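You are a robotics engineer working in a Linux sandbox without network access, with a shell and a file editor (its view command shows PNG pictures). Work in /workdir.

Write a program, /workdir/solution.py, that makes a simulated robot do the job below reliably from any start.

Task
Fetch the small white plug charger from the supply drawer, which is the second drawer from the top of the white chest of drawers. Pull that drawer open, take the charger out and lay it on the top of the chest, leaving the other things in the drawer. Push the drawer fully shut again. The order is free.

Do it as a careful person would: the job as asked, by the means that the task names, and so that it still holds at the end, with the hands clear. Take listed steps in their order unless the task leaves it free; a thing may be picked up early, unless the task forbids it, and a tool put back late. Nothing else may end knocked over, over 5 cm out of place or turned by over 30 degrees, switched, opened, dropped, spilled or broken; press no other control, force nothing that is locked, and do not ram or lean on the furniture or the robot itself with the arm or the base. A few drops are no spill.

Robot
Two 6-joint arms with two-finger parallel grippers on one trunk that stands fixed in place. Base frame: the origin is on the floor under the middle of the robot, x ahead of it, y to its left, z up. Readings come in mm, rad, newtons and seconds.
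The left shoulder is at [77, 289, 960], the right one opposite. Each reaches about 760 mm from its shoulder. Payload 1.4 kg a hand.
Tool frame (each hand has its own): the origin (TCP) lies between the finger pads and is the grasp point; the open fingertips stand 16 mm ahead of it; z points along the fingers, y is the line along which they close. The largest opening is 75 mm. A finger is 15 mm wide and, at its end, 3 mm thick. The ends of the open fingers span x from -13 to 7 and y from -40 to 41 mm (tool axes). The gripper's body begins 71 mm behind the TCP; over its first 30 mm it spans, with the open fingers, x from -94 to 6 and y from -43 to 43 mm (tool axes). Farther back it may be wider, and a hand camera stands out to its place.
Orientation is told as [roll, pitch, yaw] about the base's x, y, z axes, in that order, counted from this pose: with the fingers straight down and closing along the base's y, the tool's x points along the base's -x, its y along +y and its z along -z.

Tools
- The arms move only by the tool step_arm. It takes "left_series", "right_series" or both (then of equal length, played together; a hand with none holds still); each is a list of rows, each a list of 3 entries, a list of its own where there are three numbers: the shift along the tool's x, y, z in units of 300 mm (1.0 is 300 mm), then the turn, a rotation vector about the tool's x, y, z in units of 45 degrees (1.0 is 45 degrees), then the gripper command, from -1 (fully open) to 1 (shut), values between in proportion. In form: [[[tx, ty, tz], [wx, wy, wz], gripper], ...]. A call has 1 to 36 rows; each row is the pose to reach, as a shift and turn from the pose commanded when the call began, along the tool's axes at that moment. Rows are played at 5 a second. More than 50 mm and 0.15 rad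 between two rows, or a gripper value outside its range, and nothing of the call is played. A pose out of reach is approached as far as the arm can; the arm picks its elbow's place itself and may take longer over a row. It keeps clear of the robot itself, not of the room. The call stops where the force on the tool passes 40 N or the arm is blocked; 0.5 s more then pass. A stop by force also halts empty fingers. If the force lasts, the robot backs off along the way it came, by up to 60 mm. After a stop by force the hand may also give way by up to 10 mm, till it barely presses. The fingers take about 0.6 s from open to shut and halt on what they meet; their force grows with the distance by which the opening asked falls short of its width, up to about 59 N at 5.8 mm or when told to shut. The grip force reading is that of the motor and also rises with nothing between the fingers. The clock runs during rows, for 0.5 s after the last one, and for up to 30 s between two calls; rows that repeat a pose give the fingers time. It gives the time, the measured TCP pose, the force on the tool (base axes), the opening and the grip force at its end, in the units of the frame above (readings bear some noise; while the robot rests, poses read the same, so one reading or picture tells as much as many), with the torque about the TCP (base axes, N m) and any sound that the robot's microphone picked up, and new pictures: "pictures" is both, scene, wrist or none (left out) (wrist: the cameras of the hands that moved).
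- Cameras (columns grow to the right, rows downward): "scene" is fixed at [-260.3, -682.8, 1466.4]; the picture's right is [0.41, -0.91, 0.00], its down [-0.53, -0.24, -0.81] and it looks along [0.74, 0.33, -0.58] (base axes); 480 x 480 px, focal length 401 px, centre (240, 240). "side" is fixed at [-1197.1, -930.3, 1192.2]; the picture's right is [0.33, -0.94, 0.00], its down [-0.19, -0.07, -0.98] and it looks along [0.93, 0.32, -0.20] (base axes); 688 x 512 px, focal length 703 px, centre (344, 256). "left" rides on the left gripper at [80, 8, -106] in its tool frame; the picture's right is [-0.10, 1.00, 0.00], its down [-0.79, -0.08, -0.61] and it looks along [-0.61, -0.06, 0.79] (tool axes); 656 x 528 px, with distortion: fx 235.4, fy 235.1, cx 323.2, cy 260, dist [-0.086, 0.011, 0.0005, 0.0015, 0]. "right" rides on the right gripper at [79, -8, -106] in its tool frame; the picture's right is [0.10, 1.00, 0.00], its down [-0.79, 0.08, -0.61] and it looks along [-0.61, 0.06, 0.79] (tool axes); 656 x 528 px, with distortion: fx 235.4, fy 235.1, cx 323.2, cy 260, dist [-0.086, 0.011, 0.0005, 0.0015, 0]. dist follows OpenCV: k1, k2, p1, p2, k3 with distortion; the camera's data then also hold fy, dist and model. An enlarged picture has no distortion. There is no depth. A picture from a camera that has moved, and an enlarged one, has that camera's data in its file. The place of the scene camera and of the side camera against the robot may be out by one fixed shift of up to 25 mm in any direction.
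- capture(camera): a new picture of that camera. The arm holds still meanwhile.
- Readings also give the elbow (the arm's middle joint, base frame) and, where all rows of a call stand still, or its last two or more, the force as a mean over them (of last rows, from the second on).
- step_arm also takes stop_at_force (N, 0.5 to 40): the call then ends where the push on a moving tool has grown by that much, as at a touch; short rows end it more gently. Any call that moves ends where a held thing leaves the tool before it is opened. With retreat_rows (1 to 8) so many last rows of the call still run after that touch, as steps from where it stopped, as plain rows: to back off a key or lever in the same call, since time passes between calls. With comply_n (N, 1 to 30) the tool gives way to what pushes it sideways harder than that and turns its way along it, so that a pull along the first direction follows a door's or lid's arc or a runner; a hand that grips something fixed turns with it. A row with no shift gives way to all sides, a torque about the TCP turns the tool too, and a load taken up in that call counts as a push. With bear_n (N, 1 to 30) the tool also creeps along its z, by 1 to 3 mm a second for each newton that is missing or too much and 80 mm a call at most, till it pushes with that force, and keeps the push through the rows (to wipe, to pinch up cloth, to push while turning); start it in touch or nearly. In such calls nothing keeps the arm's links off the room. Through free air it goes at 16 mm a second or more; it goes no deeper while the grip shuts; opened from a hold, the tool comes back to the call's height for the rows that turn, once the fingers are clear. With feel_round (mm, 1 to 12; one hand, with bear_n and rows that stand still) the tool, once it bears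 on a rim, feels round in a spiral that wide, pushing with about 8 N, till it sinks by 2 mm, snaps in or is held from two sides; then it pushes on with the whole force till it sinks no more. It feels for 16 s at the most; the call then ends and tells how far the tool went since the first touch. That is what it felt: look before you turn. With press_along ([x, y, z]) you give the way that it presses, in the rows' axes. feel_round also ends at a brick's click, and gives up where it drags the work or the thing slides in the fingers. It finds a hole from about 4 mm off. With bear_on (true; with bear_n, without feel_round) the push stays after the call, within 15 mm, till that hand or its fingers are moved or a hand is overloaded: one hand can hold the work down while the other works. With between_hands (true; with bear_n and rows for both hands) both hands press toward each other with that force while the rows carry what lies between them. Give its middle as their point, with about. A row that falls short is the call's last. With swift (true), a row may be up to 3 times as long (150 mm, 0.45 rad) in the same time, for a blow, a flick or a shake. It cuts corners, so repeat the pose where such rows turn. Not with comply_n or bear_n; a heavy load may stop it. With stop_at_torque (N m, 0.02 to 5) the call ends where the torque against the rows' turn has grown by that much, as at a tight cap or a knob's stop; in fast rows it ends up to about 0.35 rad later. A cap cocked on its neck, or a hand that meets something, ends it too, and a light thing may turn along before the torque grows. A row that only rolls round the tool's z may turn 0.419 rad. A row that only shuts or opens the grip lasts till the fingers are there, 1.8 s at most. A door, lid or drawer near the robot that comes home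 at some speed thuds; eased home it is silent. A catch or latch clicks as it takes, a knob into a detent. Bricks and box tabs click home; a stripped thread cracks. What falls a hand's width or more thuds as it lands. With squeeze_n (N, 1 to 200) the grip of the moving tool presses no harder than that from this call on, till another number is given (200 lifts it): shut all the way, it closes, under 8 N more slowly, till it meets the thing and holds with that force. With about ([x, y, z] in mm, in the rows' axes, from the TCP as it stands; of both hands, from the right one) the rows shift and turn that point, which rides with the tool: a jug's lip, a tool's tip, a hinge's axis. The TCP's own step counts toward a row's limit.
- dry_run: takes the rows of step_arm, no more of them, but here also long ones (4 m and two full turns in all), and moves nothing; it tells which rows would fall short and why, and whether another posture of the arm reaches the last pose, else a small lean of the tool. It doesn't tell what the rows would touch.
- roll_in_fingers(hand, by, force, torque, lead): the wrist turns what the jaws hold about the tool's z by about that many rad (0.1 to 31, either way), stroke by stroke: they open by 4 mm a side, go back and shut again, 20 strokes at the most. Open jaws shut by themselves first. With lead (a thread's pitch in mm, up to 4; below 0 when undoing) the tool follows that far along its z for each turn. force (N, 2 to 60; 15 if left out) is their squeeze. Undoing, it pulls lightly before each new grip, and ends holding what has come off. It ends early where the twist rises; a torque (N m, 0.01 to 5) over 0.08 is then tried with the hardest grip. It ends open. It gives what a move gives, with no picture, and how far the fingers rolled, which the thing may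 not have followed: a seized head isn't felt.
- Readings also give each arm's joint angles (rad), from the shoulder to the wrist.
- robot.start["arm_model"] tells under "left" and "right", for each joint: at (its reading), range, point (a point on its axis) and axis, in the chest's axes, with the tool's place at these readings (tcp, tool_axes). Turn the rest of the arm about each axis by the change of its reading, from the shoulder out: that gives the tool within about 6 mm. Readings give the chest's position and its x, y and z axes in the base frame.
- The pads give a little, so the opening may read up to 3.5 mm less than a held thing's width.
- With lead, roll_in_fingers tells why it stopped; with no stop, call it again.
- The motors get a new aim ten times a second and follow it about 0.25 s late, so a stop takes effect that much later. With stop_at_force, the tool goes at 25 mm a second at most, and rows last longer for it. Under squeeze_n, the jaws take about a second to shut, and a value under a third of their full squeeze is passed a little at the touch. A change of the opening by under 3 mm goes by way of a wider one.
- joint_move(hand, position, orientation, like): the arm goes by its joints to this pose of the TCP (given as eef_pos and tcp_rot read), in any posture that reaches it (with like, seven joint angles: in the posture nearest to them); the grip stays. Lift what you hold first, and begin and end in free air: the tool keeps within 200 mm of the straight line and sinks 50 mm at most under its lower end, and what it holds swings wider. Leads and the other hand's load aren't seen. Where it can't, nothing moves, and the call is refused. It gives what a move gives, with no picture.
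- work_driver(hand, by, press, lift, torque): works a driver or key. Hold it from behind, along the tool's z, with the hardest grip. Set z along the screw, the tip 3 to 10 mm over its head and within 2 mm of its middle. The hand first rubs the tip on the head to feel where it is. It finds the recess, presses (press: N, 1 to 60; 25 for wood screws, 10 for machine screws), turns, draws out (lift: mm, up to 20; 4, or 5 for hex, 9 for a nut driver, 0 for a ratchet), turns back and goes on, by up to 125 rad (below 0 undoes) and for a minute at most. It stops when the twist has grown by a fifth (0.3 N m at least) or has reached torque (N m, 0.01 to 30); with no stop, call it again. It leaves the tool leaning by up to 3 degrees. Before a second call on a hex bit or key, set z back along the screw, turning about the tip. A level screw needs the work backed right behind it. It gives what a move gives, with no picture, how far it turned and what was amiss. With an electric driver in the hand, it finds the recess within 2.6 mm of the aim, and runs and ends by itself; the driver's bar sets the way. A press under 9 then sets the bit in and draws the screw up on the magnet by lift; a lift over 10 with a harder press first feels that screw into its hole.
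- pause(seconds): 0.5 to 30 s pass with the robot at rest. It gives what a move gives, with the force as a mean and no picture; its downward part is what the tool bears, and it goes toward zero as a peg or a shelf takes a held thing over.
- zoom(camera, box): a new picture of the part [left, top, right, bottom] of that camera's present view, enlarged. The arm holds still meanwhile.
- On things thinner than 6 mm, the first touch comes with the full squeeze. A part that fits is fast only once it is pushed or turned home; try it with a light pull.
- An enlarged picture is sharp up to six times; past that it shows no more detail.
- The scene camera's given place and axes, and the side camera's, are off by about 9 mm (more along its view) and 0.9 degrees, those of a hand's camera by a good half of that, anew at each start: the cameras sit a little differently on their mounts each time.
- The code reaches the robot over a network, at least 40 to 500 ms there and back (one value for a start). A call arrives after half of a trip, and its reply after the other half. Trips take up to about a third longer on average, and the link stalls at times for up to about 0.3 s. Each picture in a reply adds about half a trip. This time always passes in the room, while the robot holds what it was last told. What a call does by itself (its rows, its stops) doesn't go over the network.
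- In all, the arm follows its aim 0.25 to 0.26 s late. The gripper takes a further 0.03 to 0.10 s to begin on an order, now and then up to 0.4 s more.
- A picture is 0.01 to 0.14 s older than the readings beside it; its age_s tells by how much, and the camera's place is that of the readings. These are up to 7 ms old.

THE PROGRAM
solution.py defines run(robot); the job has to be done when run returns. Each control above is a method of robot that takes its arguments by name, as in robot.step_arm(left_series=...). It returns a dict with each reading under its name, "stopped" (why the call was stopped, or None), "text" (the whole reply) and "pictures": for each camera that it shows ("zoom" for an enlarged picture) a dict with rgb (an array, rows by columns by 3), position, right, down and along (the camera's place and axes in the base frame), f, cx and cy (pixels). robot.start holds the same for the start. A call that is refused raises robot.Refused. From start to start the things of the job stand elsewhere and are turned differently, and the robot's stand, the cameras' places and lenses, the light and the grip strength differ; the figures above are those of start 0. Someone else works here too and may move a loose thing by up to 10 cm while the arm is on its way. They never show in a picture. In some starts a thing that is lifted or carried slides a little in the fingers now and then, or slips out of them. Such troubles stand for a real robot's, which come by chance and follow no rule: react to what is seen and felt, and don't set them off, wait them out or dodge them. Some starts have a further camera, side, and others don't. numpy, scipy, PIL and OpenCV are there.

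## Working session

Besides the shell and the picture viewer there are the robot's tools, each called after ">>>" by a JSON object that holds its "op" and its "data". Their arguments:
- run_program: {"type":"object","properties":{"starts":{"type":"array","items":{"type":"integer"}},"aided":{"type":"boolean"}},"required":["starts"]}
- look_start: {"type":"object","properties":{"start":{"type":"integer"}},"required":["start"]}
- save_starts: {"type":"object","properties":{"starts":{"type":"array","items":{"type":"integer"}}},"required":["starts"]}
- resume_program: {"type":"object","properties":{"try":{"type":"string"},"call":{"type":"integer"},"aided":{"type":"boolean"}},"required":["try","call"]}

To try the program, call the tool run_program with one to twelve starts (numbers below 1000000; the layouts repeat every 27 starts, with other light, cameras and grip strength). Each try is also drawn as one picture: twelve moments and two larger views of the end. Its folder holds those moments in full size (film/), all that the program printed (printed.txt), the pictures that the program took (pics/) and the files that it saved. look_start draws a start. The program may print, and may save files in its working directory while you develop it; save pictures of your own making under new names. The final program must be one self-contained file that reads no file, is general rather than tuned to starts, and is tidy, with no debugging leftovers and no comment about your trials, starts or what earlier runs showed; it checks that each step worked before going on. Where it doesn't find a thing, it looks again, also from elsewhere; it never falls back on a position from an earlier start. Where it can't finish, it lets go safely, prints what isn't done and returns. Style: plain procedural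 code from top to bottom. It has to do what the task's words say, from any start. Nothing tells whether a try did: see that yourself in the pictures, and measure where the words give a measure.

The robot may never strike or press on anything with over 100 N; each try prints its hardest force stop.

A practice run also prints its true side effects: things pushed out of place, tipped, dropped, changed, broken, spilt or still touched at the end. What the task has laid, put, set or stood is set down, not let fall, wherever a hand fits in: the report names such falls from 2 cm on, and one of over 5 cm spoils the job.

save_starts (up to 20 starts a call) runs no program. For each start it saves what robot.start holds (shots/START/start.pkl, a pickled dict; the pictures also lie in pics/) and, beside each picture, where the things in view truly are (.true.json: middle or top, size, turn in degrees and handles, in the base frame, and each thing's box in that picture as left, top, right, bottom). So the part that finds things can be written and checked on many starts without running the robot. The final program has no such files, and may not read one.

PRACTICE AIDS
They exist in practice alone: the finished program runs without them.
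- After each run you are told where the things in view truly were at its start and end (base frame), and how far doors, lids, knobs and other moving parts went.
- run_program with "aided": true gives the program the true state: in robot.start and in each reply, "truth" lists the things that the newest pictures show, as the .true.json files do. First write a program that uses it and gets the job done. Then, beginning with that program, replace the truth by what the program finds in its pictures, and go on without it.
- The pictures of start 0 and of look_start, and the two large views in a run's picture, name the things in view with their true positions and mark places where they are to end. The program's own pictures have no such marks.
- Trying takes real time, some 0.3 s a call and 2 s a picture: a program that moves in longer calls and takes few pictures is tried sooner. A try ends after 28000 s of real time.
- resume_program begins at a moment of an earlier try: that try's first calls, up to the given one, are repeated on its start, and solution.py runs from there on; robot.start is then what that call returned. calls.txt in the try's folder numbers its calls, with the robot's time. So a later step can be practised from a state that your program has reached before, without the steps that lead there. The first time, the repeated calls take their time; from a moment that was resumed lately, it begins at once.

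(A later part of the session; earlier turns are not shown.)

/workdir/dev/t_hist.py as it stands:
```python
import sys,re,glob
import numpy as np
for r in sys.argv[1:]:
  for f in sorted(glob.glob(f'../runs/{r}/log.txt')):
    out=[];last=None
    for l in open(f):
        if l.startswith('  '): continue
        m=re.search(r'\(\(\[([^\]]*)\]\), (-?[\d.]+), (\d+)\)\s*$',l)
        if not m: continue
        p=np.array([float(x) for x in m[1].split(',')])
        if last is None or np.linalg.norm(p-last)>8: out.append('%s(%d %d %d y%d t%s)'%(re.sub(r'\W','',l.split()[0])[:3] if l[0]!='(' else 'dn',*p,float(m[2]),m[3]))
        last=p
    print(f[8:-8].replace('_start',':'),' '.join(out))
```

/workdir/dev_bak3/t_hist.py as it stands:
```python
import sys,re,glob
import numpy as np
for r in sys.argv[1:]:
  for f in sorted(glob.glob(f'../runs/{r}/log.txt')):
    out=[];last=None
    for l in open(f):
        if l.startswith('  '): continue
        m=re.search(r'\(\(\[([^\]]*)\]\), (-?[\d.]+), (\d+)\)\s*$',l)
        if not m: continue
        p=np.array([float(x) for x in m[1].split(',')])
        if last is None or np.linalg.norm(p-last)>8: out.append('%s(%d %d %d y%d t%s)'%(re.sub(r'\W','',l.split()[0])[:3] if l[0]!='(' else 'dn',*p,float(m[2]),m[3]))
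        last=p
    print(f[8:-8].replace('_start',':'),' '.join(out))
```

>>> {"op": "run_program", "data": {"starts": [87,114,93,145,108,95,96,97,98,99], "aided": true}}

```text
start 87: the program ran to its end; ended at 241 s after 97 calls; force stops 0; side effects: none; picture: runs/027_start87/film.png
truly, at the start (base frame, mm): second white chest drawer middle [526.0, -314.0, 527.0], slid to 0.0 (shut 0.0, open 343.0); white chest top top [573.0, -361.0, 820.0], turned -135.0 degrees; measuring jug middle [551.0, -325.0, 892.0], turned -115.0 degrees; tea towel middle [327.0, -467.0, 823.0], its own corners [[465.0, -437.0, 821.0], [461.0, -431.0, 823.0], [456.0, -438.0, 824.0], [457.0, -442.0, 825.0]], 27% lying open; top white chest drawer middle [527.0, -315.0, 696.0], slid to 0.0 (shut 0.0, open 343.0)
truly, at the end (base frame, mm): second white chest drawer middle [526.0, -314.0, 527.0], slid to -0.0 (shut 0.0, open 343.0); plug charger middle [548.0, -172.0, 832.0], turned 136.0 degrees; white chest top top [573.0, -361.0, 820.0], turned -135.0 degrees; tea towel middle [327.0, -467.0, 823.0], its own corners [[465.0, -437.0, 821.0], [461.0, -431.0, 823.0], [456.0, -438.0, 824.0], [457.0, -442.0, 825.0]], 27% lying open; measuring jug middle [551.0, -325.0, 892.0], turned -115.0 degrees
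truly, parts that move: second white chest drawer slides from 0 (shut) to 343 (open) mm: 0 at the start, 0 to 343 on the way, -0 at the end; top white chest drawer slides from 0 (shut) to 343 (open) mm: 0 at the start, 0 to 0 on the way, 0 at the end; third white chest drawer slides from 0 (shut) to 343 (open) mm: 0 at the start, 0 to 0 on the way, 0 at the end; bottom white chest drawer slides from 0 (shut) to 343 (open) mm: 0 at the start, 0 to 0 on the way, 0 at the end

start 114: the program ran to its end; ended at 200 s after 85 calls; force stops 0; side effects: none; picture: runs/027_start114/film.png
truly, at the start (base frame, mm): second white chest drawer middle [526.0, -314.0, 527.0], slid to 0.0 (shut 0.0, open 343.0); white chest top top [573.0, -361.0, 820.0], turned -135.0 degrees; measuring jug middle [551.0, -325.0, 892.0], turned -115.0 degrees; tea towel middle [327.0, -467.0, 823.0], its own corners [[465.0, -437.0, 821.0], [461.0, -431.0, 823.0], [456.0, -438.0, 824.0], [457.0, -442.0, 825.0]], 27% lying open; top white chest drawer middle [527.0, -315.0, 696.0], slid to 0.0 (shut 0.0, open 343.0)
truly, at the end (base frame, mm): second white chest drawer middle [526.0, -314.0, 527.0], slid to -0.0 (shut 0.0, open 343.0); plug charger middle [545.0, -169.0, 832.0], turned 135.0 degrees; white chest top top [573.0, -361.0, 820.0], turned -135.0 degrees; tea towel middle [327.0, -467.0, 823.0], its own corners [[465.0, -437.0, 821.0], [461.0, -431.0, 823.0], [456.0, -438.0, 824.0], [457.0, -442.0, 825.0]], 27% lying open; measuring jug middle [551.0, -325.0, 892.0], turned -115.0 degrees
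truly, parts that move: second white chest drawer slides from 0 (shut) to 343 (open) mm: 0 at the start, 0 to 343 on the way, -0 at the end; top white chest drawer slides from 0 (shut) to 343 (open) mm: 0 at the start, 0 to 0 on the way, 0 at the end; third white chest drawer slides from 0 (shut) to 343 (open) mm: 0 at the start, 0 to 0 on the way, 0 at the end; bottom white chest drawer slides from 0 (shut) to 343 (open) mm: 0 at the start, 0 to 0 on the way, 0 at the end

start 93: the program ran to its end; ended at 177 s after 70 calls; force stops 0; side effects: none; picture: runs/027_start93/film.png
truly, at the start (base frame, mm): second white chest drawer middle [526.0, -314.0, 527.0], slid to 0.0 (shut 0.0, open 343.0); white chest top top [573.0, -361.0, 820.0], turned -135.0 degrees; measuring jug middle [551.0, -325.0, 892.0], turned -115.0 degrees; tea towel middle [327.0, -467.0, 823.0], its own corners [[465.0, -437.0, 821.0], [461.0, -431.0, 823.0], [456.0, -438.0, 824.0], [457.0, -442.0, 825.0]], 27% lying open; top white chest drawer middle [527.0, -315.0, 696.0], slid to 0.0 (shut 0.0, open 343.0)
truly, at the end (base frame, mm): second white chest drawer middle [526.0, -314.0, 527.0], slid to -0.0 (shut 0.0, open 343.0); plug charger middle [580.0, -131.0, 832.0], turned 24.0 degrees; white chest top top [573.0, -361.0, 820.0], turned -135.0 degrees; tea towel middle [327.0, -467.0, 823.0], its own corners [[465.0, -437.0, 821.0], [461.0, -431.0, 823.0], [456.0, -438.0, 824.0], [457.0, -442.0, 825.0]], 27% lying open; measuring jug middle [551.0, -325.0, 892.0], turned -115.0 degrees; mug middle [410.0, -665.0, 867.0], turned 175.0 degrees; top white chest drawer middle [527.0, -315.0, 696.0], slid to 0.0 (shut 0.0, open 343.0)
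truly, parts that move: second white chest drawer slides from 0 (shut) to 343 (open) mm: 0 at the start, 0 to 343 on the way, -0 at the end; top white chest drawer slides from 0 (shut) to 343 (open) mm: 0 at the start, 0 to 0 on the way, 0 at the end; third white chest drawer slides from 0 (shut) to 343 (open) mm: 0 at the start, 0 to 0 on the way, 0 at the end

start 145: the program ran to its end; ended at 176 s after 69 calls; force stops 0; side effects: none; picture: runs/027_start145/film.png
truly, at the start (base frame, mm): second white chest drawer middle [561.0, -279.0, 527.0], slid to 0.0 (shut 0.0, open 343.0); white chest top top [609.0, -326.0, 820.0], turned -135.0 degrees; tea towel middle [362.0, -432.0, 823.0], its own corners [[501.0, -402.0, 821.0], [497.0, -396.0, 823.0], [491.0, -403.0, 824.0], [492.0, -407.0, 825.0]], 27% lying open; measuring jug middle [587.0, -290.0, 892.0], turned -115.0 degrees; top white chest drawer middle [562.0, -279.0, 696.0], slid to 0.0 (shut 0.0, open 343.0)
truly, at the end (base frame, mm): second white chest drawer middle [561.0, -279.0, 527.0], slid to -0.0 (shut 0.0, open 343.0); plug charger middle [621.0, -104.0, 832.0], turned 7.0 degrees; white chest top top [609.0, -326.0, 820.0], turned -135.0 degrees; tea towel middle [362.0, -432.0, 823.0], its own corners [[501.0, -402.0, 821.0], [497.0, -396.0, 823.0], [491.0, -403.0, 824.0], [492.0, -407.0, 825.0]], 27% lying open; measuring jug middle [587.0, -290.0, 892.0], turned -115.0 degrees; mug middle [445.0, -629.0, 867.0], turned 175.0 degrees
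truly, parts that move: second white chest drawer slides from 0 (shut) to 343 (open) mm: 0 at the start, 0 to 317.3 on the way, -0 at the end; top white chest drawer slides from 0 (shut) to 343 (open) mm: 0 at the start, 0 to 0 on the way, 0 at the end; third white chest drawer slides from 0 (shut) to 343 (open) mm: 0 at the start, 0 to 0 on the way, 0 at the end

start 108: the program ran to its end; ended at 171 s after 68 calls; force stops 0; side effects: none; picture: runs/027_start108/film.png
truly, at the start (base frame, mm): second white chest drawer middle [526.0, -314.0, 527.0], slid to 0.0 (shut 0.0, open 343.0); white chest top top [573.0, -361.0, 820.0], turned -135.0 degrees; measuring jug middle [551.0, -325.0, 892.0], turned -115.0 degrees; tea towel middle [327.0, -467.0, 823.0], its own corners [[465.0, -437.0, 821.0], [461.0, -431.0, 823.0], [456.0, -438.0, 824.0], [457.0, -442.0, 825.0]], 27% lying open; top white chest drawer middle [527.0, -315.0, 696.0], slid to 0.0 (shut 0.0, open 343.0)
truly, at the end (base frame, mm): second white chest drawer middle [526.0, -314.0, 527.0], slid to -0.0 (shut 0.0, open 343.0); plug charger middle [560.0, -135.0, 832.0], turned 169.0 degrees; white chest top top [573.0, -361.0, 820.0], turned -135.0 degrees; tea towel middle [327.0, -467.0, 823.0], its own corners [[465.0, -437.0, 821.0], [461.0, -431.0, 823.0], [456.0, -438.0, 824.0], [457.0, -442.0, 825.0]], 27% lying open; measuring jug middle [551.0, -325.0, 892.0], turned -115.0 degrees; mug middle [410.0, -665.0, 867.0], turned 175.0 degrees; top white chest drawer middle [527.0, -315.0, 696.0], slid to 0.0 (shut 0.0, open 343.0)
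truly, parts that move: second white chest drawer slides from 0 (shut) to 343 (open) mm: 0 at the start, 0 to 343 on the way, -0 at the end; top white chest drawer slides from 0 (shut) to 343 (open) mm: 0 at the start, 0 to 0 on the way, 0 at the end; third white chest drawer slides from 0 (shut) to 343 (open) mm: 0 at the start, 0 to 0 on the way, 0 at the end

start 95: the program ran to its end; ended at 174 s after 75 calls; force stops 0; side effects: none; picture: runs/027_start95/film.png
truly, at the start (base frame, mm): second white chest drawer middle [491.0, -349.0, 527.0], slid to 0.0 (shut 0.0, open 343.0); white chest top top [538.0, -397.0, 820.0], turned -135.0 degrees; measuring jug middle [516.0, -361.0, 892.0], turned -115.0 degrees; tea towel middle [291.0, -503.0, 823.0], its own corners [[430.0, -472.0, 821.0], [426.0, -467.0, 823.0], [420.0, -474.0, 824.0], [421.0, -477.0, 825.0]], 27% lying open; top white chest drawer middle [491.0, -350.0, 696.0], slid to 0.0 (shut 0.0, open 343.0)
truly, at the end (base frame, mm): second white chest drawer middle [491.0, -349.0, 527.0], slid to -0.0 (shut 0.0, open 343.0); plug charger middle [564.0, -171.0, 832.0], turned -43.0 degrees; white chest top top [538.0, -397.0, 820.0], turned -135.0 degrees; tea towel middle [291.0, -503.0, 823.0], its own corners [[430.0, -472.0, 821.0], [426.0, -467.0, 823.0], [420.0, -474.0, 824.0], [421.0, -477.0, 825.0]], 27% lying open; measuring jug middle [516.0, -361.0, 892.0], turned -115.0 degrees; top white chest drawer middle [491.0, -350.0, 696.0], slid to 0.0 (shut 0.0, open 343.0); mug middle [375.0, -700.0, 867.0], turned 175.0 degrees
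truly, parts that move: second white chest drawer slides from 0 (shut) to 343 (open) mm: 0 at the start, 0 to 343 on the way, -0 at the end; top white chest drawer slides from 0 (shut) to 343 (open) mm: 0 at the start, 0 to 0 on the way, 0 at the end; third white chest drawer slides from 0 (shut) to 343 (open) mm: 0 at the start, 0 to 0 on the way, 0 at the end; bottom white chest drawer slides from 0 (shut) to 343 (open) mm: 0 at the start, 0 to 0 on the way, 0 at the end

start 96: the program ran to its end; ended at 239 s after 96 calls; force stops 0; side effects: none; picture: runs/027_start96/film.png
truly, at the start (base frame, mm): second white chest drawer middle [526.0, -385.0, 527.0], slid to 0.0 (shut 0.0, open 343.0); white chest top top [573.0, -432.0, 820.0], turned -135.0 degrees; measuring jug middle [551.0, -396.0, 892.0], turned -115.0 degrees; tea towel middle [327.0, -538.0, 823.0], its own corners [[465.0, -508.0, 821.0], [461.0, -502.0, 823.0], [456.0, -509.0, 824.0], [457.0, -513.0, 825.0]], 27% lying open; top white chest drawer middle [527.0, -385.0, 696.0], slid to 0.0 (shut 0.0, open 343.0)
truly, at the end (base frame, mm): second white chest drawer middle [526.0, -385.0, 527.0], slid to -0.0 (shut 0.0, open 343.0); plug charger middle [577.0, -202.0, 832.0], turned -156.0 degrees; white chest top top [573.0, -432.0, 820.0], turned -135.0 degrees; tea towel middle [327.0, -538.0, 823.0], its own corners [[465.0, -508.0, 821.0], [461.0, -502.0, 823.0], [456.0, -509.0, 824.0], [457.0, -513.0, 825.0]], 27% lying open; measuring jug middle [551.0, -396.0, 892.0], turned -115.0 degrees; mug middle [410.0, -735.0, 867.0], turned 175.0 degrees
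truly, parts that move: second white chest drawer slides from 0 (shut) to 343 (open) mm: 0 at the start, 0 to 343 on the way, -0 at the end; top white chest drawer slides from 0 (shut) to 343 (open) mm: 0 at the start, 0 to 0 on the way, 0 at the end; third white chest drawer slides from 0 (shut) to 343 (open) mm: 0 at the start, 0 to 0 on the way, 0 at the end; bottom white chest drawer slides from 0 (shut) to 343 (open) mm: 0 at the start, 0 to 0 on the way, 0 at the end

start 97: the program ran to its end; ended at 240 s after 93 calls; force stops 0; side effects: none; picture: runs/027_start97/film.png
truly, at the start (base frame, mm): second white chest drawer middle [561.0, -349.0, 527.0], slid to 0.0 (shut 0.0, open 343.0); white chest top top [609.0, -397.0, 820.0], turned -135.0 degrees; tea towel middle [362.0, -503.0, 823.0], its own corners [[501.0, -472.0, 821.0], [497.0, -467.0, 823.0], [491.0, -474.0, 824.0], [492.0, -477.0, 825.0]], 27% lying open; measuring jug middle [587.0, -361.0, 892.0], turned -115.0 degrees; top white chest drawer middle [562.0, -350.0, 696.0], slid to 0.0 (shut 0.0, open 343.0); mug middle [445.0, -700.0, 867.0], turned 175.0 degrees
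truly, at the end (base frame, mm): second white chest drawer middle [561.0, -349.0, 527.0], slid to -0.0 (shut 0.0, open 343.0); plug charger middle [602.0, -175.0, 832.0], turned 170.0 degrees; white chest top top [609.0, -397.0, 820.0], turned -135.0 degrees; tea towel middle [362.0, -503.0, 823.0], its own corners [[501.0, -472.0, 821.0], [497.0, -467.0, 823.0], [491.0, -474.0, 824.0], [492.0, -477.0, 825.0]], 27% lying open; measuring jug middle [587.0, -361.0, 892.0], turned -115.0 degrees; mug middle [445.0, -700.0, 867.0], turned 175.0 degrees
truly, parts that move: second white chest drawer slides from 0 (shut) to 343 (open) mm: 0 at the start, 0 to 343 on the way, -0 at the end; top white chest drawer slides from 0 (shut) to 343 (open) mm: 0 at the start, 0 to 0 on the way, 0 at the end; third white chest drawer slides from 0 (shut) to 343 (open) mm: 0 at the start, 0 to 0 on the way, 0 at the end; bottom white chest drawer slides from 0 (shut) to 343 (open) mm: 0 at the start, 0 to 0 on the way, 0 at the end

start 98: the program ran to its end; ended at 161 s after 66 calls; force stops 0; side effects: none; picture: runs/027_start98/film.png
truly, at the start (base frame, mm): second white chest drawer middle [526.0, -314.0, 527.0], slid to 0.0 (shut 0.0, open 343.0); white chest top top [573.0, -361.0, 820.0], turned -135.0 degrees; measuring jug middle [551.0, -325.0, 892.0], turned -115.0 degrees; tea towel middle [327.0, -467.0, 823.0], its own corners [[465.0, -437.0, 821.0], [461.0, -431.0, 823.0], [456.0, -438.0, 824.0], [457.0, -442.0, 825.0]], 27% lying open; top white chest drawer middle [527.0, -315.0, 696.0], slid to 0.0 (shut 0.0, open 343.0)
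truly, at the end (base frame, mm): second white chest drawer middle [526.0, -314.0, 527.0], slid to -0.0 (shut 0.0, open 343.0); plug charger middle [455.0, -275.0, 832.0], turned 137.0 degrees; white chest top top [573.0, -361.0, 820.0], turned -135.0 degrees; tea towel middle [327.0, -467.0, 823.0], its own corners [[465.0, -437.0, 821.0], [461.0, -431.0, 823.0], [456.0, -438.0, 824.0], [457.0, -442.0, 825.0]], 27% lying open; measuring jug middle [551.0, -325.0, 892.0], turned -115.0 degrees; mug middle [410.0, -665.0, 867.0], turned 175.0 degrees; top white chest drawer middle [527.0, -315.0, 696.0], slid to 0.0 (shut 0.0, open 343.0)
truly, parts that move: second white chest drawer slides from 0 (shut) to 343 (open) mm: 0 at the start, 0 to 343 on the way, -0 at the end; top white chest drawer slides from 0 (shut) to 343 (open) mm: 0 at the start, 0 to 0 on the way, 0 at the end; third white chest drawer slides from 0 (shut) to 343 (open) mm: 0 at the start, 0 to 0 on the way, 0 at the end

start 99: the program ran to its end; ended at 209 s after 84 calls; force stops 0; side effects: none; picture: runs/027_start99/film.png
truly, at the start (base frame, mm): second white chest drawer middle [526.0, -314.0, 527.0], slid to 0.0 (shut 0.0, open 343.0); white chest top top [573.0, -361.0, 820.0], turned -135.0 degrees; measuring jug middle [551.0, -325.0, 892.0], turned -115.0 degrees; tea towel middle [327.0, -467.0, 823.0], its own corners [[465.0, -437.0, 821.0], [461.0, -431.0, 823.0], [456.0, -438.0, 824.0], [457.0, -442.0, 825.0]], 27% lying open; top white chest drawer middle [527.0, -315.0, 696.0], slid to 0.0 (shut 0.0, open 343.0)
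truly, at the end (base frame, mm): second white chest drawer middle [526.0, -314.0, 527.0], slid to -0.0 (shut 0.0, open 343.0); plug charger middle [629.0, -78.0, 832.0], turned 169.0 degrees; white chest top top [573.0, -361.0, 820.0], turned -135.0 degrees; tea towel middle [327.0, -467.0, 823.0], its own corners [[465.0, -437.0, 821.0], [461.0, -431.0, 823.0], [456.0, -438.0, 824.0], [457.0, -442.0, 825.0]], 27% lying open; measuring jug middle [551.0, -325.0, 892.0], turned -115.0 degrees; mug middle [410.0, -665.0, 867.0], turned 175.0 degrees; top white chest drawer middle [527.0, -315.0, 696.0], slid to 0.0 (shut 0.0, open 343.0)
truly, parts that move: second white chest drawer slides from 0 (shut) to 343 (open) mm: 0 at the start, 0 to 343 on the way, -0 at the end; top white chest drawer slides from 0 (shut) to 343 (open) mm: 0 at the start, 0 to 0 on the way, 0 at the end; third white chest drawer slides from 0 (shut) to 343 (open) mm: 0 at the start, 0 to 0 on the way, 0 at the end; bottom white chest drawer slides from 0 (shut) to 343 (open) mm: 0 at the start, 0 to 0 on the way, 0 at the end
```

```bash
cd /workdir/dev && python3 t_hist.py '027*' | cut -c1-200; cat ../runs/027*/printed.txt; for f in ../runs/027*/log.txt; do grep -B1 "^down at" $f | tr -d '\n' | sed -E 's/.*(err.*) gap.*down at/\1/' | cut -c1-80; echo; done; python3 final.py && cp ../solution.py ../cand_028.py && grep -n "NOTE\|SAVE\|DEBUG\|truth\|pickle\|open(" ../solution.py; python3 -c "import ast;ast.parse(open('/workdir/solution.py').read())"; md5sum ../solution.py
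```

```text
027:108 cha(31 161 505 y-106 t0) dn(158 -57 836 y124 t25)
027:114 cha(20 3 505 y65 t0) rak(35 58 505 y65 t0) dn(115 -72 836 y89 t24)
027:145 cha(-11 174 505 y63 t0) dn(160 -60 841 y-38 t20) cha(158 -58 832 y-38 t0)
027:87 cha(20 3 505 y65 t0) rak(33 61 505 y68 t0) dn(116 -71 838 y90 t22)
027:93 cha(46 119 505 y-19 t0) dn(160 -52 838 y-21 t13)
027:95 cha(15 44 505 y-75 t0) dn(178 -62 832 y-88 t1)
027:96 cha(79 189 505 y-88 t0) dn(178 -57 834 y159 t14)
027:97 cha(-41 70 505 y87 t0) dn(160 -61 835 y125 t10)
027:98 cha(-39 104 505 y101 t0) dn(-25 -74 836 y92 t20)
027:99 cha(93 8 505 y161 t0) rak(87 81 505 y158 t0) dn(249 -67 836 y124 t28) cha(245 -60 832 y124 t0)
err [3.4 1.1 4.7] 0.7 F [2.8, 1.8, 2.6] -0.73 True

err [ 1.  -0.7  4.2] 0.4 F [-1.1, 1.1, 1.2] -4.06 True

err [6.3 2.1 7.2] 1.9 F [4.0, 1.9, 2.7] 1.01 True

err [ 0.1 -0.6  4.7] 0.5 F [0.7, 0.8, 0.1] -0.54 True

err [3.1 0.4 6.3] 1.2 F [0.6, 1.0, 5.4] 4.19 True

err [ 2.  -0.2  6.4] 0.5 F [2.3, 2.0, 5.5] -1.23 True

err [3.4 0.9 6.8] 1.1 F [5.7, 0.1, 4.5] 0.16 True

err [4.6 0.9 6.8] 1.5 F [-7.9, -3.5, 1.4] 0.88 True

err [ 4.5 -0.6  4.8] 1.6 F [1.4, 0.7, 4.1] -1.09 True

err [6.7 2.3 7. ] 2.5 F [4.6, 2.0, 3.3] 5.14 True

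unused [] lines 1507 long 0
05664a286818861dd59edb5db069dbbf  ../solution.py
```

```bash
cd /workdir && diff good_020.py solution.py | grep '^>' | cut -c1-130 | head -110
```

```text
>     pale_ground = ground > np.maximum(smooth[v, u] + 0.03, np.percentile(light, 70) - 0.7)
>     keep = (peak >= before) & (peak > after) & pale_ground
>     """Lower the tool in short steps until it stalls; the higher over the expected touch, the more often it has to."""
>     stalls = 0
>     for _ in range(9):
>         before = tool_pose(job, hand)[2, 3] - expected[2, 3]
>         follow(job, hand, [shifted(expected, (before - 7) * UP)], step=3.5)
>         stalls = stalls + 1 if above > before - 3 else 0
>         if stalls > max(above, 0) / 4:
> def free_travel(job):
>     """How far the drawer may come out: to its stop, or short of the robot's column where it would meet that."""
>     x, y = np.linalg.inv(job["chest"])[:2, 3]
>     aside = np.clip(abs(abs(x) - KNOB_OFFSET) - KNOB_RADIUS, 0, COLUMN_RADIUS)
>     return min(y - np.sqrt(COLUMN_RADIUS ** 2 - aside ** 2) - KNOB_OUT - 7, y - COLUMN_RADIUS, DRAWER_TRAVEL)
> 
> 
>     openings = np.linspace(job["opening"], free_travel(job), 9)
>     follow(job, hand, [end], step=2.5, stop_at_force=14)
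>         if job["opening"] > free_travel(job) - 12:
>             plan = best_plan(job, [plan_slide(job, hand, free_travel(job)) for hand in HANDS])
> LIES = [np.eye(3), turn("x", np.pi / 2), turn("y", -np.pi / 2)]
> LEANS = [turn(axis, angle) for axis in "xy" for angle in np.radians([-40, -20, 20, 40])]
> SURE_SCORE = 1.08
>     """The nearby pose whose outline lies on edges, and the share that does. A level charger is kept level."""
>     leans = float(np.abs(charger[2, :3]).max() < 0.999)
>         effect = np.c_[normals + growth, np.cross(lever, normals) * [leans, leans, 1] / 30][found]
>         hover = charger[2, 3] - half_height(charger) - level
>                           np.zeros(6), loss="cauchy").x
>         charger = pose(charger[:3, 3] + x[:3], Rot.from_rotvec(x[3:] / 30).as_matrix() @ charger[:3, :3])
> def recognise_charger(picture, view, place, level, may_lean):
>     """The charger's likeliest pose near a place in an enlarged picture, and how well its outline and prongs show.
>     Poses that lean on something are tried, if allowed, where no level one fits well."""
>     for rarity, lie in enumerate(LIES + LEANS):
>         if rarity == len(LIES) and not (may_lean and 0.7 < best_score < SURE_SCORE):
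>             break
>         chargers, scores = match_charger(picture, view, slopes, place, turn("z", degrees(0, 172.5, 7.5)) @ lie, level)
>         for guess in chargers[np.argsort(-scores)[:3]]:
>             charger, share = refine_charger(picture, view, slopes, guess, level)
>             ends = [charger, pose(charger[:3, 3], charger[:3, :3] @ turn("z", np.pi))]
>             score = share + 0.6 * min(max(prongs), 0.5) - 0.04 * min(rarity, 2) - max(hover - 7, 0) / 35
>         charger, score = recognise_charger(*zoom, place, level, near is not None) if zoom else (None, 0.0)
>         if score > SURE_SCORE:
> def rear_edge(charger, ways):
>     """Where fingertips that move along the ways meet the charger, a little under its upper edge."""
>     to_edge = np.abs(unit(ways) @ charger[:3, :3]) @ (CHARGER / 2 - CHARGER_ROUNDING) + CHARGER_ROUNDING
>     return charger[:3, 3] - to_edge[..., None] * unit(ways) + (half_height(charger) - RAKE_DEPTH) * UP
> 
> 
> def rake_ways(job, found, vain_ways):
>     """Free ways toward the drawer's middle for the charger, the best first: with room for the fingertips behind it,
>     square to its faces so that it turns little, and unlike those that have failed to move it."""
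>     area = np.reshape(area_of(job, DRAWER_FLOOR), (2, 2))
>     inside = box_distance(points, area).max((1, 2)) < 0
>     cramped = np.maximum(box_distance((rear_edge(charger, ways) - 10 * unit(ways))[:, :2], area), 0)
>     tried = (unit(ways) @ unit(np.reshape(vain_ways, (-1, 3))).T > 0.9).sum(1)
>              - 60 * np.abs(unit(ways) @ charger[:3, :3]).sum(1) - 8 * cramped - 100 * tried)
>     usable = inside & (gain > 5) & (beside.min(1) > -6)
>     area, edge = np.reshape(area_of(job, DRAWER_FLOOR), (2, 2)), rear_edge(charger, way)
>     edgewise = axes[..., 0] @ unit(way)
>     overhang = np.maximum(6 * edgewise, -18 * edgewise)
>     places = edge - (RAKE_GAP + overhang)[:, None] * unit(way)
>     places[:, :2] = np.clip(places[:, :2], area[0] + 7, area[1] - 7)
>     tips, moves = axes @ SHUT_TIPS.T, edge + way - places
>     touches = pose(places - np.c_[tips[:, :2].mean(2), tips[:, 2].min(1)], axes)
>                    for shift in (0, moves, RAKE_STANDOFF, moves + RAKE_STANDOFF)], 0)
>     merit = np.minimum(room, 28) - 25 * np.abs(pitch) - 14 * np.abs(edgewise) - overhang
>     return {"merit": merit[k], "hand": hand, "touch": touches[k], "move": moves[k]} if room[k] > 14 else None
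> def choose_rake(job, found, vain_ways):
>     for way in rake_ways(job, found, vain_ways)[:30]:
>     levels, near, rakes, vain_ways, laid = [DRAWER_FLOOR], None, 0, [], False
>     for _ in range(16):
>         vain_ways = vain_ways if found["confirmed"] else []
>         if not on_top and rakes < 7 and (plan is None or not plan["easy"]):
>             raking = choose_rake(job, found, vain_ways)
>                 rakes, vain_ways = rakes + 1, vain_ways + [raking["move"]]
```

>>> {"op": "run_program", "data": {"starts": [5014,5008,5015,5021,6020,6033,6047,7101,7113,7126,8204,8219]}}

```text
start 5014: the program ran to its end; ended at 220 s after 89 calls; force stops 0; side effects: none; picture: runs/028_start5014/film.png
truly, at the start (base frame, mm): second white chest drawer middle [526.0, -314.0, 527.0], slid to 0.0 (shut 0.0, open 343.0); white chest top top [573.0, -361.0, 820.0], turned -135.0 degrees; measuring jug middle [551.0, -325.0, 892.0], turned -115.0 degrees; tea towel middle [327.0, -467.0, 823.0], its own corners [[465.0, -437.0, 821.0], [461.0, -431.0, 823.0], [456.0, -438.0, 824.0], [457.0, -442.0, 825.0]], 27% lying open; top white chest drawer middle [527.0, -315.0, 696.0], slid to 0.0 (shut 0.0, open 343.0)
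truly, at the end (base frame, mm): second white chest drawer middle [526.0, -314.0, 527.0], slid to -0.0 (shut 0.0, open 343.0); plug charger middle [564.0, -145.0, 832.0], turned -173.0 degrees; white chest top top [573.0, -361.0, 820.0], turned -135.0 degrees; tea towel middle [327.0, -467.0, 823.0], its own corners [[465.0, -437.0, 821.0], [461.0, -431.0, 823.0], [456.0, -438.0, 824.0], [457.0, -442.0, 825.0]], 27% lying open; measuring jug middle [551.0, -325.0, 892.0], turned -115.0 degrees; mug middle [410.0, -665.0, 867.0], turned 175.0 degrees; top white chest drawer middle [527.0, -315.0, 696.0], slid to 0.0 (shut 0.0, open 343.0)
truly, parts that move: second white chest drawer slides from 0 (shut) to 343 (open) mm: 0 at the start, 0 to 343 on the way, -0 at the end; top white chest drawer slides from 0 (shut) to 343 (open) mm: 0 at the start, 0 to 0 on the way, 0 at the end; third white chest drawer slides from 0 (shut) to 343 (open) mm: 0 at the start, 0 to 0 on the way, 0 at the end; bottom white chest drawer slides from 0 (shut) to 343 (open) mm: 0 at the start, 0 to 0 on the way, 0 at the end

start 5008: the program ran to its end; ended at 237 s after 101 calls; force stops 0; side effects: none; picture: runs/028_start5008/film.png
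truly, at the start (base frame, mm): second white chest drawer middle [455.0, -526.0, 527.0], slid to 0.0 (shut 0.0, open 343.0); white chest top top [503.0, -574.0, 820.0], turned -135.0 degrees; measuring jug middle [481.0, -538.0, 892.0], turned -115.0 degrees; tea towel middle [256.0, -680.0, 823.0], its own corners [[394.0, -649.0, 821.0], [390.0, -643.0, 823.0], [385.0, -650.0, 824.0], [386.0, -654.0, 825.0]], 27% lying open; top white chest drawer middle [456.0, -527.0, 696.0], slid to 0.0 (shut 0.0, open 343.0); lid middle [721.0, -297.0, 1030.0], turned -155.0 degrees; water bottle middle [721.0, -297.0, 926.0], turned -155.0 degrees
truly, at the end (base frame, mm): second white chest drawer middle [455.0, -526.0, 527.0], slid to -0.0 (shut 0.0, open 343.0); plug charger middle [567.0, -346.0, 832.0], turned -45.0 degrees; white chest top top [503.0, -574.0, 820.0], turned -135.0 degrees; measuring jug middle [481.0, -538.0, 892.0], turned -115.0 degrees; tea towel middle [256.0, -680.0, 823.0], its own corners [[394.0, -649.0, 821.0], [390.0, -643.0, 823.0], [385.0, -650.0, 824.0], [386.0, -654.0, 825.0]], 27% lying open; top white chest drawer middle [456.0, -527.0, 696.0], slid to 0.0 (shut 0.0, open 343.0)
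truly, parts that move: second white chest drawer slides from 0 (shut) to 343 (open) mm: 0 at the start, 0 to 343 on the way, -0 at the end; top white chest drawer slides from 0 (shut) to 343 (open) mm: 0 at the start, 0 to 0 on the way, 0 at the end; third white chest drawer slides from 0 (shut) to 343 (open) mm: 0 at the start, 0 to 0 on the way, 0 at the end; bottom white chest drawer slides from 0 (shut) to 343 (open) mm: 0 at the start, 0 to 0 on the way, 0 at the end

start 5015: the program ran to its end; ended at 231 s after 87 calls; force stops 0; side effects: none; picture: runs/028_start5015/film.png
truly, at the start (base frame, mm): second white chest drawer middle [491.0, -349.0, 527.0], slid to 0.0 (shut 0.0, open 343.0); white chest top top [538.0, -397.0, 820.0], turned -135.0 degrees; measuring jug middle [516.0, -361.0, 892.0], turned -115.0 degrees; tea towel middle [291.0, -503.0, 823.0], its own corners [[430.0, -472.0, 821.0], [426.0, -467.0, 823.0], [420.0, -474.0, 824.0], [421.0, -477.0, 825.0]], 27% lying open; top white chest drawer middle [491.0, -350.0, 696.0], slid to 0.0 (shut 0.0, open 343.0); long grain rice box middle [742.0, -304.0, 905.0], turned -130.0 degrees
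truly, at the end (base frame, mm): second white chest drawer middle [491.0, -349.0, 527.0], slid to -0.0 (shut 0.0, open 343.0); plug charger middle [511.0, -206.0, 832.0], turned -139.0 degrees; white chest top top [538.0, -397.0, 820.0], turned -135.0 degrees; tea towel middle [291.0, -503.0, 823.0], its own corners [[430.0, -472.0, 821.0], [426.0, -467.0, 823.0], [420.0, -474.0, 824.0], [421.0, -477.0, 825.0]], 27% lying open; measuring jug middle [516.0, -361.0, 892.0], turned -115.0 degrees; top white chest drawer middle [491.0, -350.0, 696.0], slid to 0.0 (shut 0.0, open 343.0); mug middle [375.0, -700.0, 867.0], turned 175.0 degrees
truly, parts that move: second white chest drawer slides from 0 (shut) to 343 (open) mm: 0 at the start, 0 to 343 on the way, -0 at the end; top white chest drawer slides from 0 (shut) to 343 (open) mm: 0 at the start, 0 to 0 on the way, 0 at the end; third white chest drawer slides from 0 (shut) to 343 (open) mm: 0 at the start, 0 to 0 on the way, 0 at the end; bottom white chest drawer slides from 0 (shut) to 343 (open) mm: 0 at the start, 0 to 0 on the way, 0 at the end

start 5021: the program ran to its end; ended at 224 s after 75 calls; force stops 0; side effects: none; picture: runs/028_start5021/film.png
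truly, at the start (base frame, mm): second white chest drawer middle [526.0, -314.0, 527.0], slid to 0.0 (shut 0.0, open 343.0); white chest top top [573.0, -361.0, 820.0], turned -135.0 degrees; measuring jug middle [551.0, -325.0, 892.0], turned -115.0 degrees; tea towel middle [327.0, -467.0, 823.0], its own corners [[465.0, -437.0, 821.0], [461.0, -431.0, 823.0], [456.0, -438.0, 824.0], [457.0, -442.0, 825.0]], 27% lying open; top white chest drawer middle [527.0, -315.0, 696.0], slid to 0.0 (shut 0.0, open 343.0)
truly, at the end (base frame, mm): second white chest drawer middle [526.0, -314.0, 527.0], slid to -0.0 (shut 0.0, open 343.0); plug charger middle [562.0, -144.0, 832.0], turned -173.0 degrees; white chest top top [573.0, -361.0, 820.0], turned -135.0 degrees; tea towel middle [327.0, -467.0, 823.0], its own corners [[465.0, -437.0, 821.0], [461.0, -431.0, 823.0], [456.0, -438.0, 824.0], [457.0, -442.0, 825.0]], 27% lying open; measuring jug middle [551.0, -325.0, 892.0], turned -115.0 degrees; mug middle [410.0, -665.0, 867.0], turned 175.0 degrees; top white chest drawer middle [527.0, -315.0, 696.0], slid to 0.0 (shut 0.0, open 343.0)
truly, parts that move: second white chest drawer slides from 0 (shut) to 343 (open) mm: 0 at the start, 0 to 343 on the way, -0 at the end; top white chest drawer slides from 0 (shut) to 343 (open) mm: 0 at the start, 0 to 0 on the way, 0 at the end; third white chest drawer slides from 0 (shut) to 343 (open) mm: 0 at the start, 0 to 0 on the way, 0 at the end; bottom white chest drawer slides from 0 (shut) to 343 (open) mm: 0 at the start, 0 to 0 on the way, 0 at the end

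start 6020: the program ran to its end; ended at 221 s after 77 calls; force stops 0; side effects: none; picture: runs/028_start6020/film.png
truly, at the start (base frame, mm): second white chest drawer middle [526.0, -314.0, 527.0], slid to 0.0 (shut 0.0, open 343.0); white chest top top [573.0, -361.0, 820.0], turned -135.0 degrees; measuring jug middle [551.0, -325.0, 892.0], turned -115.0 degrees; tea towel middle [327.0, -467.0, 823.0], its own corners [[465.0, -437.0, 821.0], [461.0, -431.0, 823.0], [456.0, -438.0, 824.0], [457.0, -442.0, 825.0]], 27% lying open; top white chest drawer middle [527.0, -315.0, 696.0], slid to 0.0 (shut 0.0, open 343.0)
truly, at the end (base frame, mm): second white chest drawer middle [526.0, -314.0, 527.0], slid to -0.0 (shut 0.0, open 343.0); plug charger middle [568.0, -145.0, 832.0], turned -173.0 degrees; white chest top top [573.0, -361.0, 820.0], turned -135.0 degrees; tea towel middle [327.0, -467.0, 823.0], its own corners [[465.0, -437.0, 821.0], [461.0, -431.0, 823.0], [456.0, -438.0, 824.0], [457.0, -442.0, 825.0]], 27% lying open; measuring jug middle [551.0, -325.0, 892.0], turned -115.0 degrees; mug middle [410.0, -665.0, 867.0], turned 175.0 degrees; top white chest drawer middle [527.0, -315.0, 696.0], slid to 0.0 (shut 0.0, open 343.0)
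truly, parts that move: second white chest drawer slides from 0 (shut) to 343 (open) mm: 0 at the start, 0 to 343 on the way, -0 at the end; top white chest drawer slides from 0 (shut) to 343 (open) mm: 0 at the start, 0 to 0 on the way, 0 at the end; third white chest drawer slides from 0 (shut) to 343 (open) mm: 0 at the start, 0 to 0 on the way, 0 at the end; bottom white chest drawer slides from 0 (shut) to 343 (open) mm: 0 at the start, 0 to 0 on the way, 0 at the end

start 6033: the program ran to its end; ended at 172 s after 64 calls; force stops 0; side effects: none; picture: runs/028_start6033/film.png
truly, at the start (base frame, mm): second white chest drawer middle [526.0, -314.0, 527.0], slid to 0.0 (shut 0.0, open 343.0); white chest top top [573.0, -361.0, 820.0], turned -135.0 degrees; measuring jug middle [551.0, -325.0, 892.0], turned -115.0 degrees; tea towel middle [327.0, -467.0, 823.0], its own corners [[465.0, -437.0, 821.0], [461.0, -431.0, 823.0], [456.0, -438.0, 824.0], [457.0, -442.0, 825.0]], 27% lying open; top white chest drawer middle [527.0, -315.0, 696.0], slid to 0.0 (shut 0.0, open 343.0)
truly, at the end (base frame, mm): second white chest drawer middle [526.0, -314.0, 527.0], slid to -0.0 (shut 0.0, open 343.0); plug charger middle [576.0, -142.0, 832.0], turned -28.0 degrees; white chest top top [573.0, -361.0, 820.0], turned -135.0 degrees; tea towel middle [327.0, -467.0, 823.0], its own corners [[465.0, -437.0, 821.0], [461.0, -431.0, 823.0], [456.0, -438.0, 824.0], [457.0, -442.0, 825.0]], 27% lying open; measuring jug middle [551.0, -325.0, 892.0], turned -115.0 degrees; mug middle [410.0, -665.0, 867.0], turned 175.0 degrees; top white chest drawer middle [527.0, -315.0, 696.0], slid to 0.0 (shut 0.0, open 343.0)
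truly, parts that move: second white chest drawer slides from 0 (shut) to 343 (open) mm: 0 at the start, 0 to 343 on the way, -0 at the end; top white chest drawer slides from 0 (shut) to 343 (open) mm: 0 at the start, 0 to 0 on the way, 0 at the end; third white chest drawer slides from 0 (shut) to 343 (open) mm: 0 at the start, 0 to 0 on the way, 0 at the end

start 6047: the program ran to its end; ended at 190 s after 73 calls; force stops 0; side effects: none; picture: runs/028_start6047/film.png
truly, at the start (base frame, mm): second white chest drawer middle [526.0, -314.0, 527.0], slid to 0.0 (shut 0.0, open 343.0); white chest top top [573.0, -361.0, 820.0], turned -135.0 degrees; measuring jug middle [551.0, -325.0, 892.0], turned -115.0 degrees; tea towel middle [327.0, -467.0, 823.0], its own corners [[465.0, -437.0, 821.0], [461.0, -431.0, 823.0], [456.0, -438.0, 824.0], [457.0, -442.0, 825.0]], 27% lying open; top white chest drawer middle [527.0, -315.0, 696.0], slid to 0.0 (shut 0.0, open 343.0)
truly, at the end (base frame, mm): second white chest drawer middle [526.0, -314.0, 527.0], slid to -0.0 (shut 0.0, open 343.0); plug charger middle [565.0, -138.0, 832.0], turned 169.0 degrees; white chest top top [573.0, -361.0, 820.0], turned -135.0 degrees; tea towel middle [327.0, -467.0, 823.0], its own corners [[465.0, -437.0, 821.0], [461.0, -431.0, 823.0], [456.0, -438.0, 824.0], [457.0, -442.0, 825.0]], 27% lying open; measuring jug middle [551.0, -325.0, 892.0], turned -115.0 degrees; mug middle [410.0, -665.0, 867.0], turned 175.0 degrees; top white chest drawer middle [527.0, -315.0, 696.0], slid to 0.0 (shut 0.0, open 343.0)
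truly, parts that move: second white chest drawer slides from 0 (shut) to 343 (open) mm: 0 at the start, 0 to 343 on the way, -0 at the end; top white chest drawer slides from 0 (shut) to 343 (open) mm: 0 at the start, 0 to 0 on the way, 0 at the end; third white chest drawer slides from 0 (shut) to 343 (open) mm: 0 at the start, 0 to 0 on the way, 0 at the end; bottom white chest drawer slides from 0 (shut) to 343 (open) mm: 0 at the start, 0 to 0 on the way, 0 at the end

start 7101: the program ran to its end; ended at 174 s after 68 calls; force stops 0; side effects: none; picture: runs/028_start7101/film.png
truly, at the start (base frame, mm): second white chest drawer middle [526.0, -314.0, 527.0], slid to 0.0 (shut 0.0, open 343.0); white chest top top [573.0, -361.0, 820.0], turned -135.0 degrees; measuring jug middle [551.0, -325.0, 892.0], turned -115.0 degrees; tea towel middle [327.0, -467.0, 823.0], its own corners [[465.0, -437.0, 821.0], [461.0, -431.0, 823.0], [456.0, -438.0, 824.0], [457.0, -442.0, 825.0]], 27% lying open; top white chest drawer middle [527.0, -315.0, 696.0], slid to 0.0 (shut 0.0, open 343.0)
truly, at the end (base frame, mm): second white chest drawer middle [526.0, -314.0, 527.0], slid to -0.0 (shut 0.0, open 343.0); plug charger middle [555.0, -134.0, 832.0], turned 152.0 degrees; white chest top top [573.0, -361.0, 820.0], turned -135.0 degrees; tea towel middle [327.0, -467.0, 823.0], its own corners [[465.0, -437.0, 821.0], [461.0, -431.0, 823.0], [456.0, -438.0, 824.0], [457.0, -442.0, 825.0]], 27% lying open; measuring jug middle [551.0, -325.0, 892.0], turned -115.0 degrees; mug middle [410.0, -665.0, 867.0], turned 175.0 degrees; top white chest drawer middle [527.0, -315.0, 696.0], slid to 0.0 (shut 0.0, open 343.0)
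truly, parts that move: second white chest drawer slides from 0 (shut) to 343 (open) mm: 0 at the start, 0 to 343 on the way, -0 at the end; top white chest drawer slides from 0 (shut) to 343 (open) mm: 0 at the start, 0 to 0 on the way, 0 at the end; third white chest drawer slides from 0 (shut) to 343 (open) mm: 0 at the start, 0 to 0 on the way, 0 at the end

start 7113: the program ran to its end; ended at 179 s after 65 calls; force stops 0; side effects: none; picture: runs/028_start7113/film.png
truly, at the start (base frame, mm): second white chest drawer middle [526.0, -314.0, 527.0], slid to 0.0 (shut 0.0, open 343.0); white chest top top [573.0, -361.0, 820.0], turned -135.0 degrees; measuring jug middle [551.0, -325.0, 892.0], turned -115.0 degrees; tea towel middle [327.0, -467.0, 823.0], its own corners [[465.0, -437.0, 821.0], [461.0, -431.0, 823.0], [456.0, -438.0, 824.0], [457.0, -442.0, 825.0]], 27% lying open; top white chest drawer middle [527.0, -315.0, 696.0], slid to 0.0 (shut 0.0, open 343.0)
truly, at the end (base frame, mm): second white chest drawer middle [526.0, -314.0, 527.0], slid to -0.0 (shut 0.0, open 343.0); plug charger middle [585.0, -140.0, 832.0], turned -28.0 degrees; white chest top top [573.0, -361.0, 820.0], turned -135.0 degrees; tea towel middle [327.0, -467.0, 823.0], its own corners [[465.0, -437.0, 821.0], [461.0, -431.0, 823.0], [456.0, -438.0, 824.0], [457.0, -442.0, 825.0]], 27% lying open; measuring jug middle [551.0, -325.0, 892.0], turned -115.0 degrees; mug middle [410.0, -665.0, 867.0], turned 175.0 degrees; top white chest drawer middle [527.0, -315.0, 696.0], slid to 0.0 (shut 0.0, open 343.0)
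truly, parts that move: second white chest drawer slides from 0 (shut) to 343 (open) mm: 0 at the start, 0 to 343 on the way, -0 at the end; top white chest drawer slides from 0 (shut) to 343 (open) mm: 0 at the start, 0 to 0 on the way, 0 at the end; third white chest drawer slides from 0 (shut) to 343 (open) mm: 0 at the start, 0 to 0 on the way, 0 at the end

start 7126: the program ran to its end; ended at 165 s after 63 calls; force stops 0; side effects: none; picture: runs/028_start7126/film.png
truly, at the start (base frame, mm): second white chest drawer middle [526.0, -314.0, 527.0], slid to 0.0 (shut 0.0, open 343.0); white chest top top [573.0, -361.0, 820.0], turned -135.0 degrees; measuring jug middle [551.0, -325.0, 892.0], turned -115.0 degrees; tea towel middle [327.0, -467.0, 823.0], its own corners [[465.0, -437.0, 821.0], [461.0, -431.0, 823.0], [456.0, -438.0, 824.0], [457.0, -442.0, 825.0]], 27% lying open; top white chest drawer middle [527.0, -315.0, 696.0], slid to 0.0 (shut 0.0, open 343.0)
truly, at the end (base frame, mm): second white chest drawer middle [526.0, -314.0, 527.0], slid to -0.0 (shut 0.0, open 343.0); plug charger middle [535.0, -166.0, 832.0], turned -173.0 degrees; white chest top top [573.0, -361.0, 820.0], turned -135.0 degrees; tea towel middle [327.0, -467.0, 823.0], its own corners [[465.0, -437.0, 821.0], [461.0, -431.0, 823.0], [456.0, -438.0, 824.0], [457.0, -442.0, 825.0]], 27% lying open; measuring jug middle [551.0, -325.0, 892.0], turned -115.0 degrees; mug middle [410.0, -665.0, 867.0], turned 175.0 degrees; top white chest drawer middle [527.0, -315.0, 696.0], slid to 0.0 (shut 0.0, open 343.0)
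truly, parts that move: second white chest drawer slides from 0 (shut) to 343 (open) mm: 0 at the start, 0 to 343 on the way, -0 at the end; top white chest drawer slides from 0 (shut) to 343 (open) mm: 0 at the start, 0 to 0 on the way, 0 at the end; third white chest drawer slides from 0 (shut) to 343 (open) mm: 0 at the start, 0 to 0 on the way, 0 at the end

start 8204: the program ran to its end; ended at 170 s after 65 calls; force stops 0; side effects: none; picture: runs/028_start8204/film.png
truly, at the start (base frame, mm): second white chest drawer middle [491.0, -349.0, 527.0], slid to 0.0 (shut 0.0, open 343.0); white chest top top [538.0, -397.0, 820.0], turned -135.0 degrees; measuring jug middle [516.0, -361.0, 892.0], turned -115.0 degrees; tea towel middle [291.0, -503.0, 823.0], its own corners [[430.0, -472.0, 821.0], [426.0, -467.0, 823.0], [420.0, -474.0, 824.0], [421.0, -477.0, 825.0]], 27% lying open; top white chest drawer middle [491.0, -350.0, 696.0], slid to 0.0 (shut 0.0, open 343.0)
truly, at the end (base frame, mm): second white chest drawer middle [491.0, -349.0, 527.0], slid to -0.0 (shut 0.0, open 343.0); plug charger middle [567.0, -169.0, 832.0], turned -45.0 degrees; white chest top top [538.0, -397.0, 820.0], turned -135.0 degrees; measuring jug middle [516.0, -361.0, 892.0], turned -115.0 degrees; tea towel middle [291.0, -503.0, 823.0], its own corners [[430.0, -472.0, 821.0], [426.0, -467.0, 823.0], [420.0, -474.0, 824.0], [421.0, -477.0, 825.0]], 27% lying open
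truly, parts that move: second white chest drawer slides from 0 (shut) to 343 (open) mm: 0 at the start, 0 to 343 on the way, -0 at the end; top white chest drawer slides from 0 (shut) to 343 (open) mm: 0 at the start, 0 to 0 on the way, -0 at the end; third white chest drawer slides from 0 (shut) to 343 (open) mm: 0 at the start, 0 to 0 on the way, 0 at the end; bottom white chest drawer slides from 0 (shut) to 343 (open) mm: 0 at the start, 0 to 0 on the way, 0 at the end

start 8219: the program ran to its end; ended at 208 s after 82 calls; force stops 0; side effects: none; picture: runs/028_start8219/film.png
truly, at the start (base frame, mm): second white chest drawer middle [526.0, -314.0, 527.0], slid to 0.0 (shut 0.0, open 343.0); white chest top top [573.0, -361.0, 820.0], turned -135.0 degrees; measuring jug middle [551.0, -325.0, 892.0], turned -115.0 degrees; tea towel middle [327.0, -467.0, 823.0], its own corners [[465.0, -437.0, 821.0], [461.0, -431.0, 823.0], [456.0, -438.0, 824.0], [457.0, -442.0, 825.0]], 27% lying open; top white chest drawer middle [527.0, -315.0, 696.0], slid to 0.0 (shut 0.0, open 343.0)
truly, at the end (base frame, mm): second white chest drawer middle [526.0, -314.0, 527.0], slid to -0.0 (shut 0.0, open 343.0); plug charger middle [590.0, -140.0, 832.0], turned -10.0 degrees; white chest top top [573.0, -361.0, 820.0], turned -135.0 degrees; tea towel middle [327.0, -467.0, 823.0], its own corners [[465.0, -437.0, 821.0], [461.0, -431.0, 823.0], [456.0, -438.0, 824.0], [457.0, -442.0, 825.0]], 27% lying open; measuring jug middle [551.0, -325.0, 892.0], turned -115.0 degrees; mug middle [410.0, -665.0, 867.0], turned 175.0 degrees; top white chest drawer middle [527.0, -315.0, 696.0], slid to 0.0 (shut 0.0, open 343.0)
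truly, parts that move: second white chest drawer slides from 0 (shut) to 343 (open) mm: 0 at the start, 0 to 343 on the way, -0 at the end; top white chest drawer slides from 0 (shut) to 343 (open) mm: 0 at the start, 0 to 0 on the way, 0 at the end; third white chest drawer slides from 0 (shut) to 343 (open) mm: 0 at the start, 0 to 0 on the way, 0 at the end; bottom white chest drawer slides from 0 (shut) to 343 (open) mm: 0 at the start, 0 to 0 on the way, 0 at the end
```

```bash
cd /workdir && cp solution.py good_028.py && wc -c runs/028*/printed.txt | tail -14
```

```text
0 runs/028_start5008/printed.txt
0 runs/028_start5014/printed.txt
0 runs/028_start5015/printed.txt
0 runs/028_start5021/printed.txt
0 runs/028_start6020/printed.txt
0 runs/028_start6033/printed.txt
0 runs/028_start6047/printed.txt
0 runs/028_start7101/printed.txt
0 runs/028_start7113/printed.txt
0 runs/028_start7126/printed.txt
0 runs/028_start8204/printed.txt
0 runs/028_start8219/printed.txt
0 total
```

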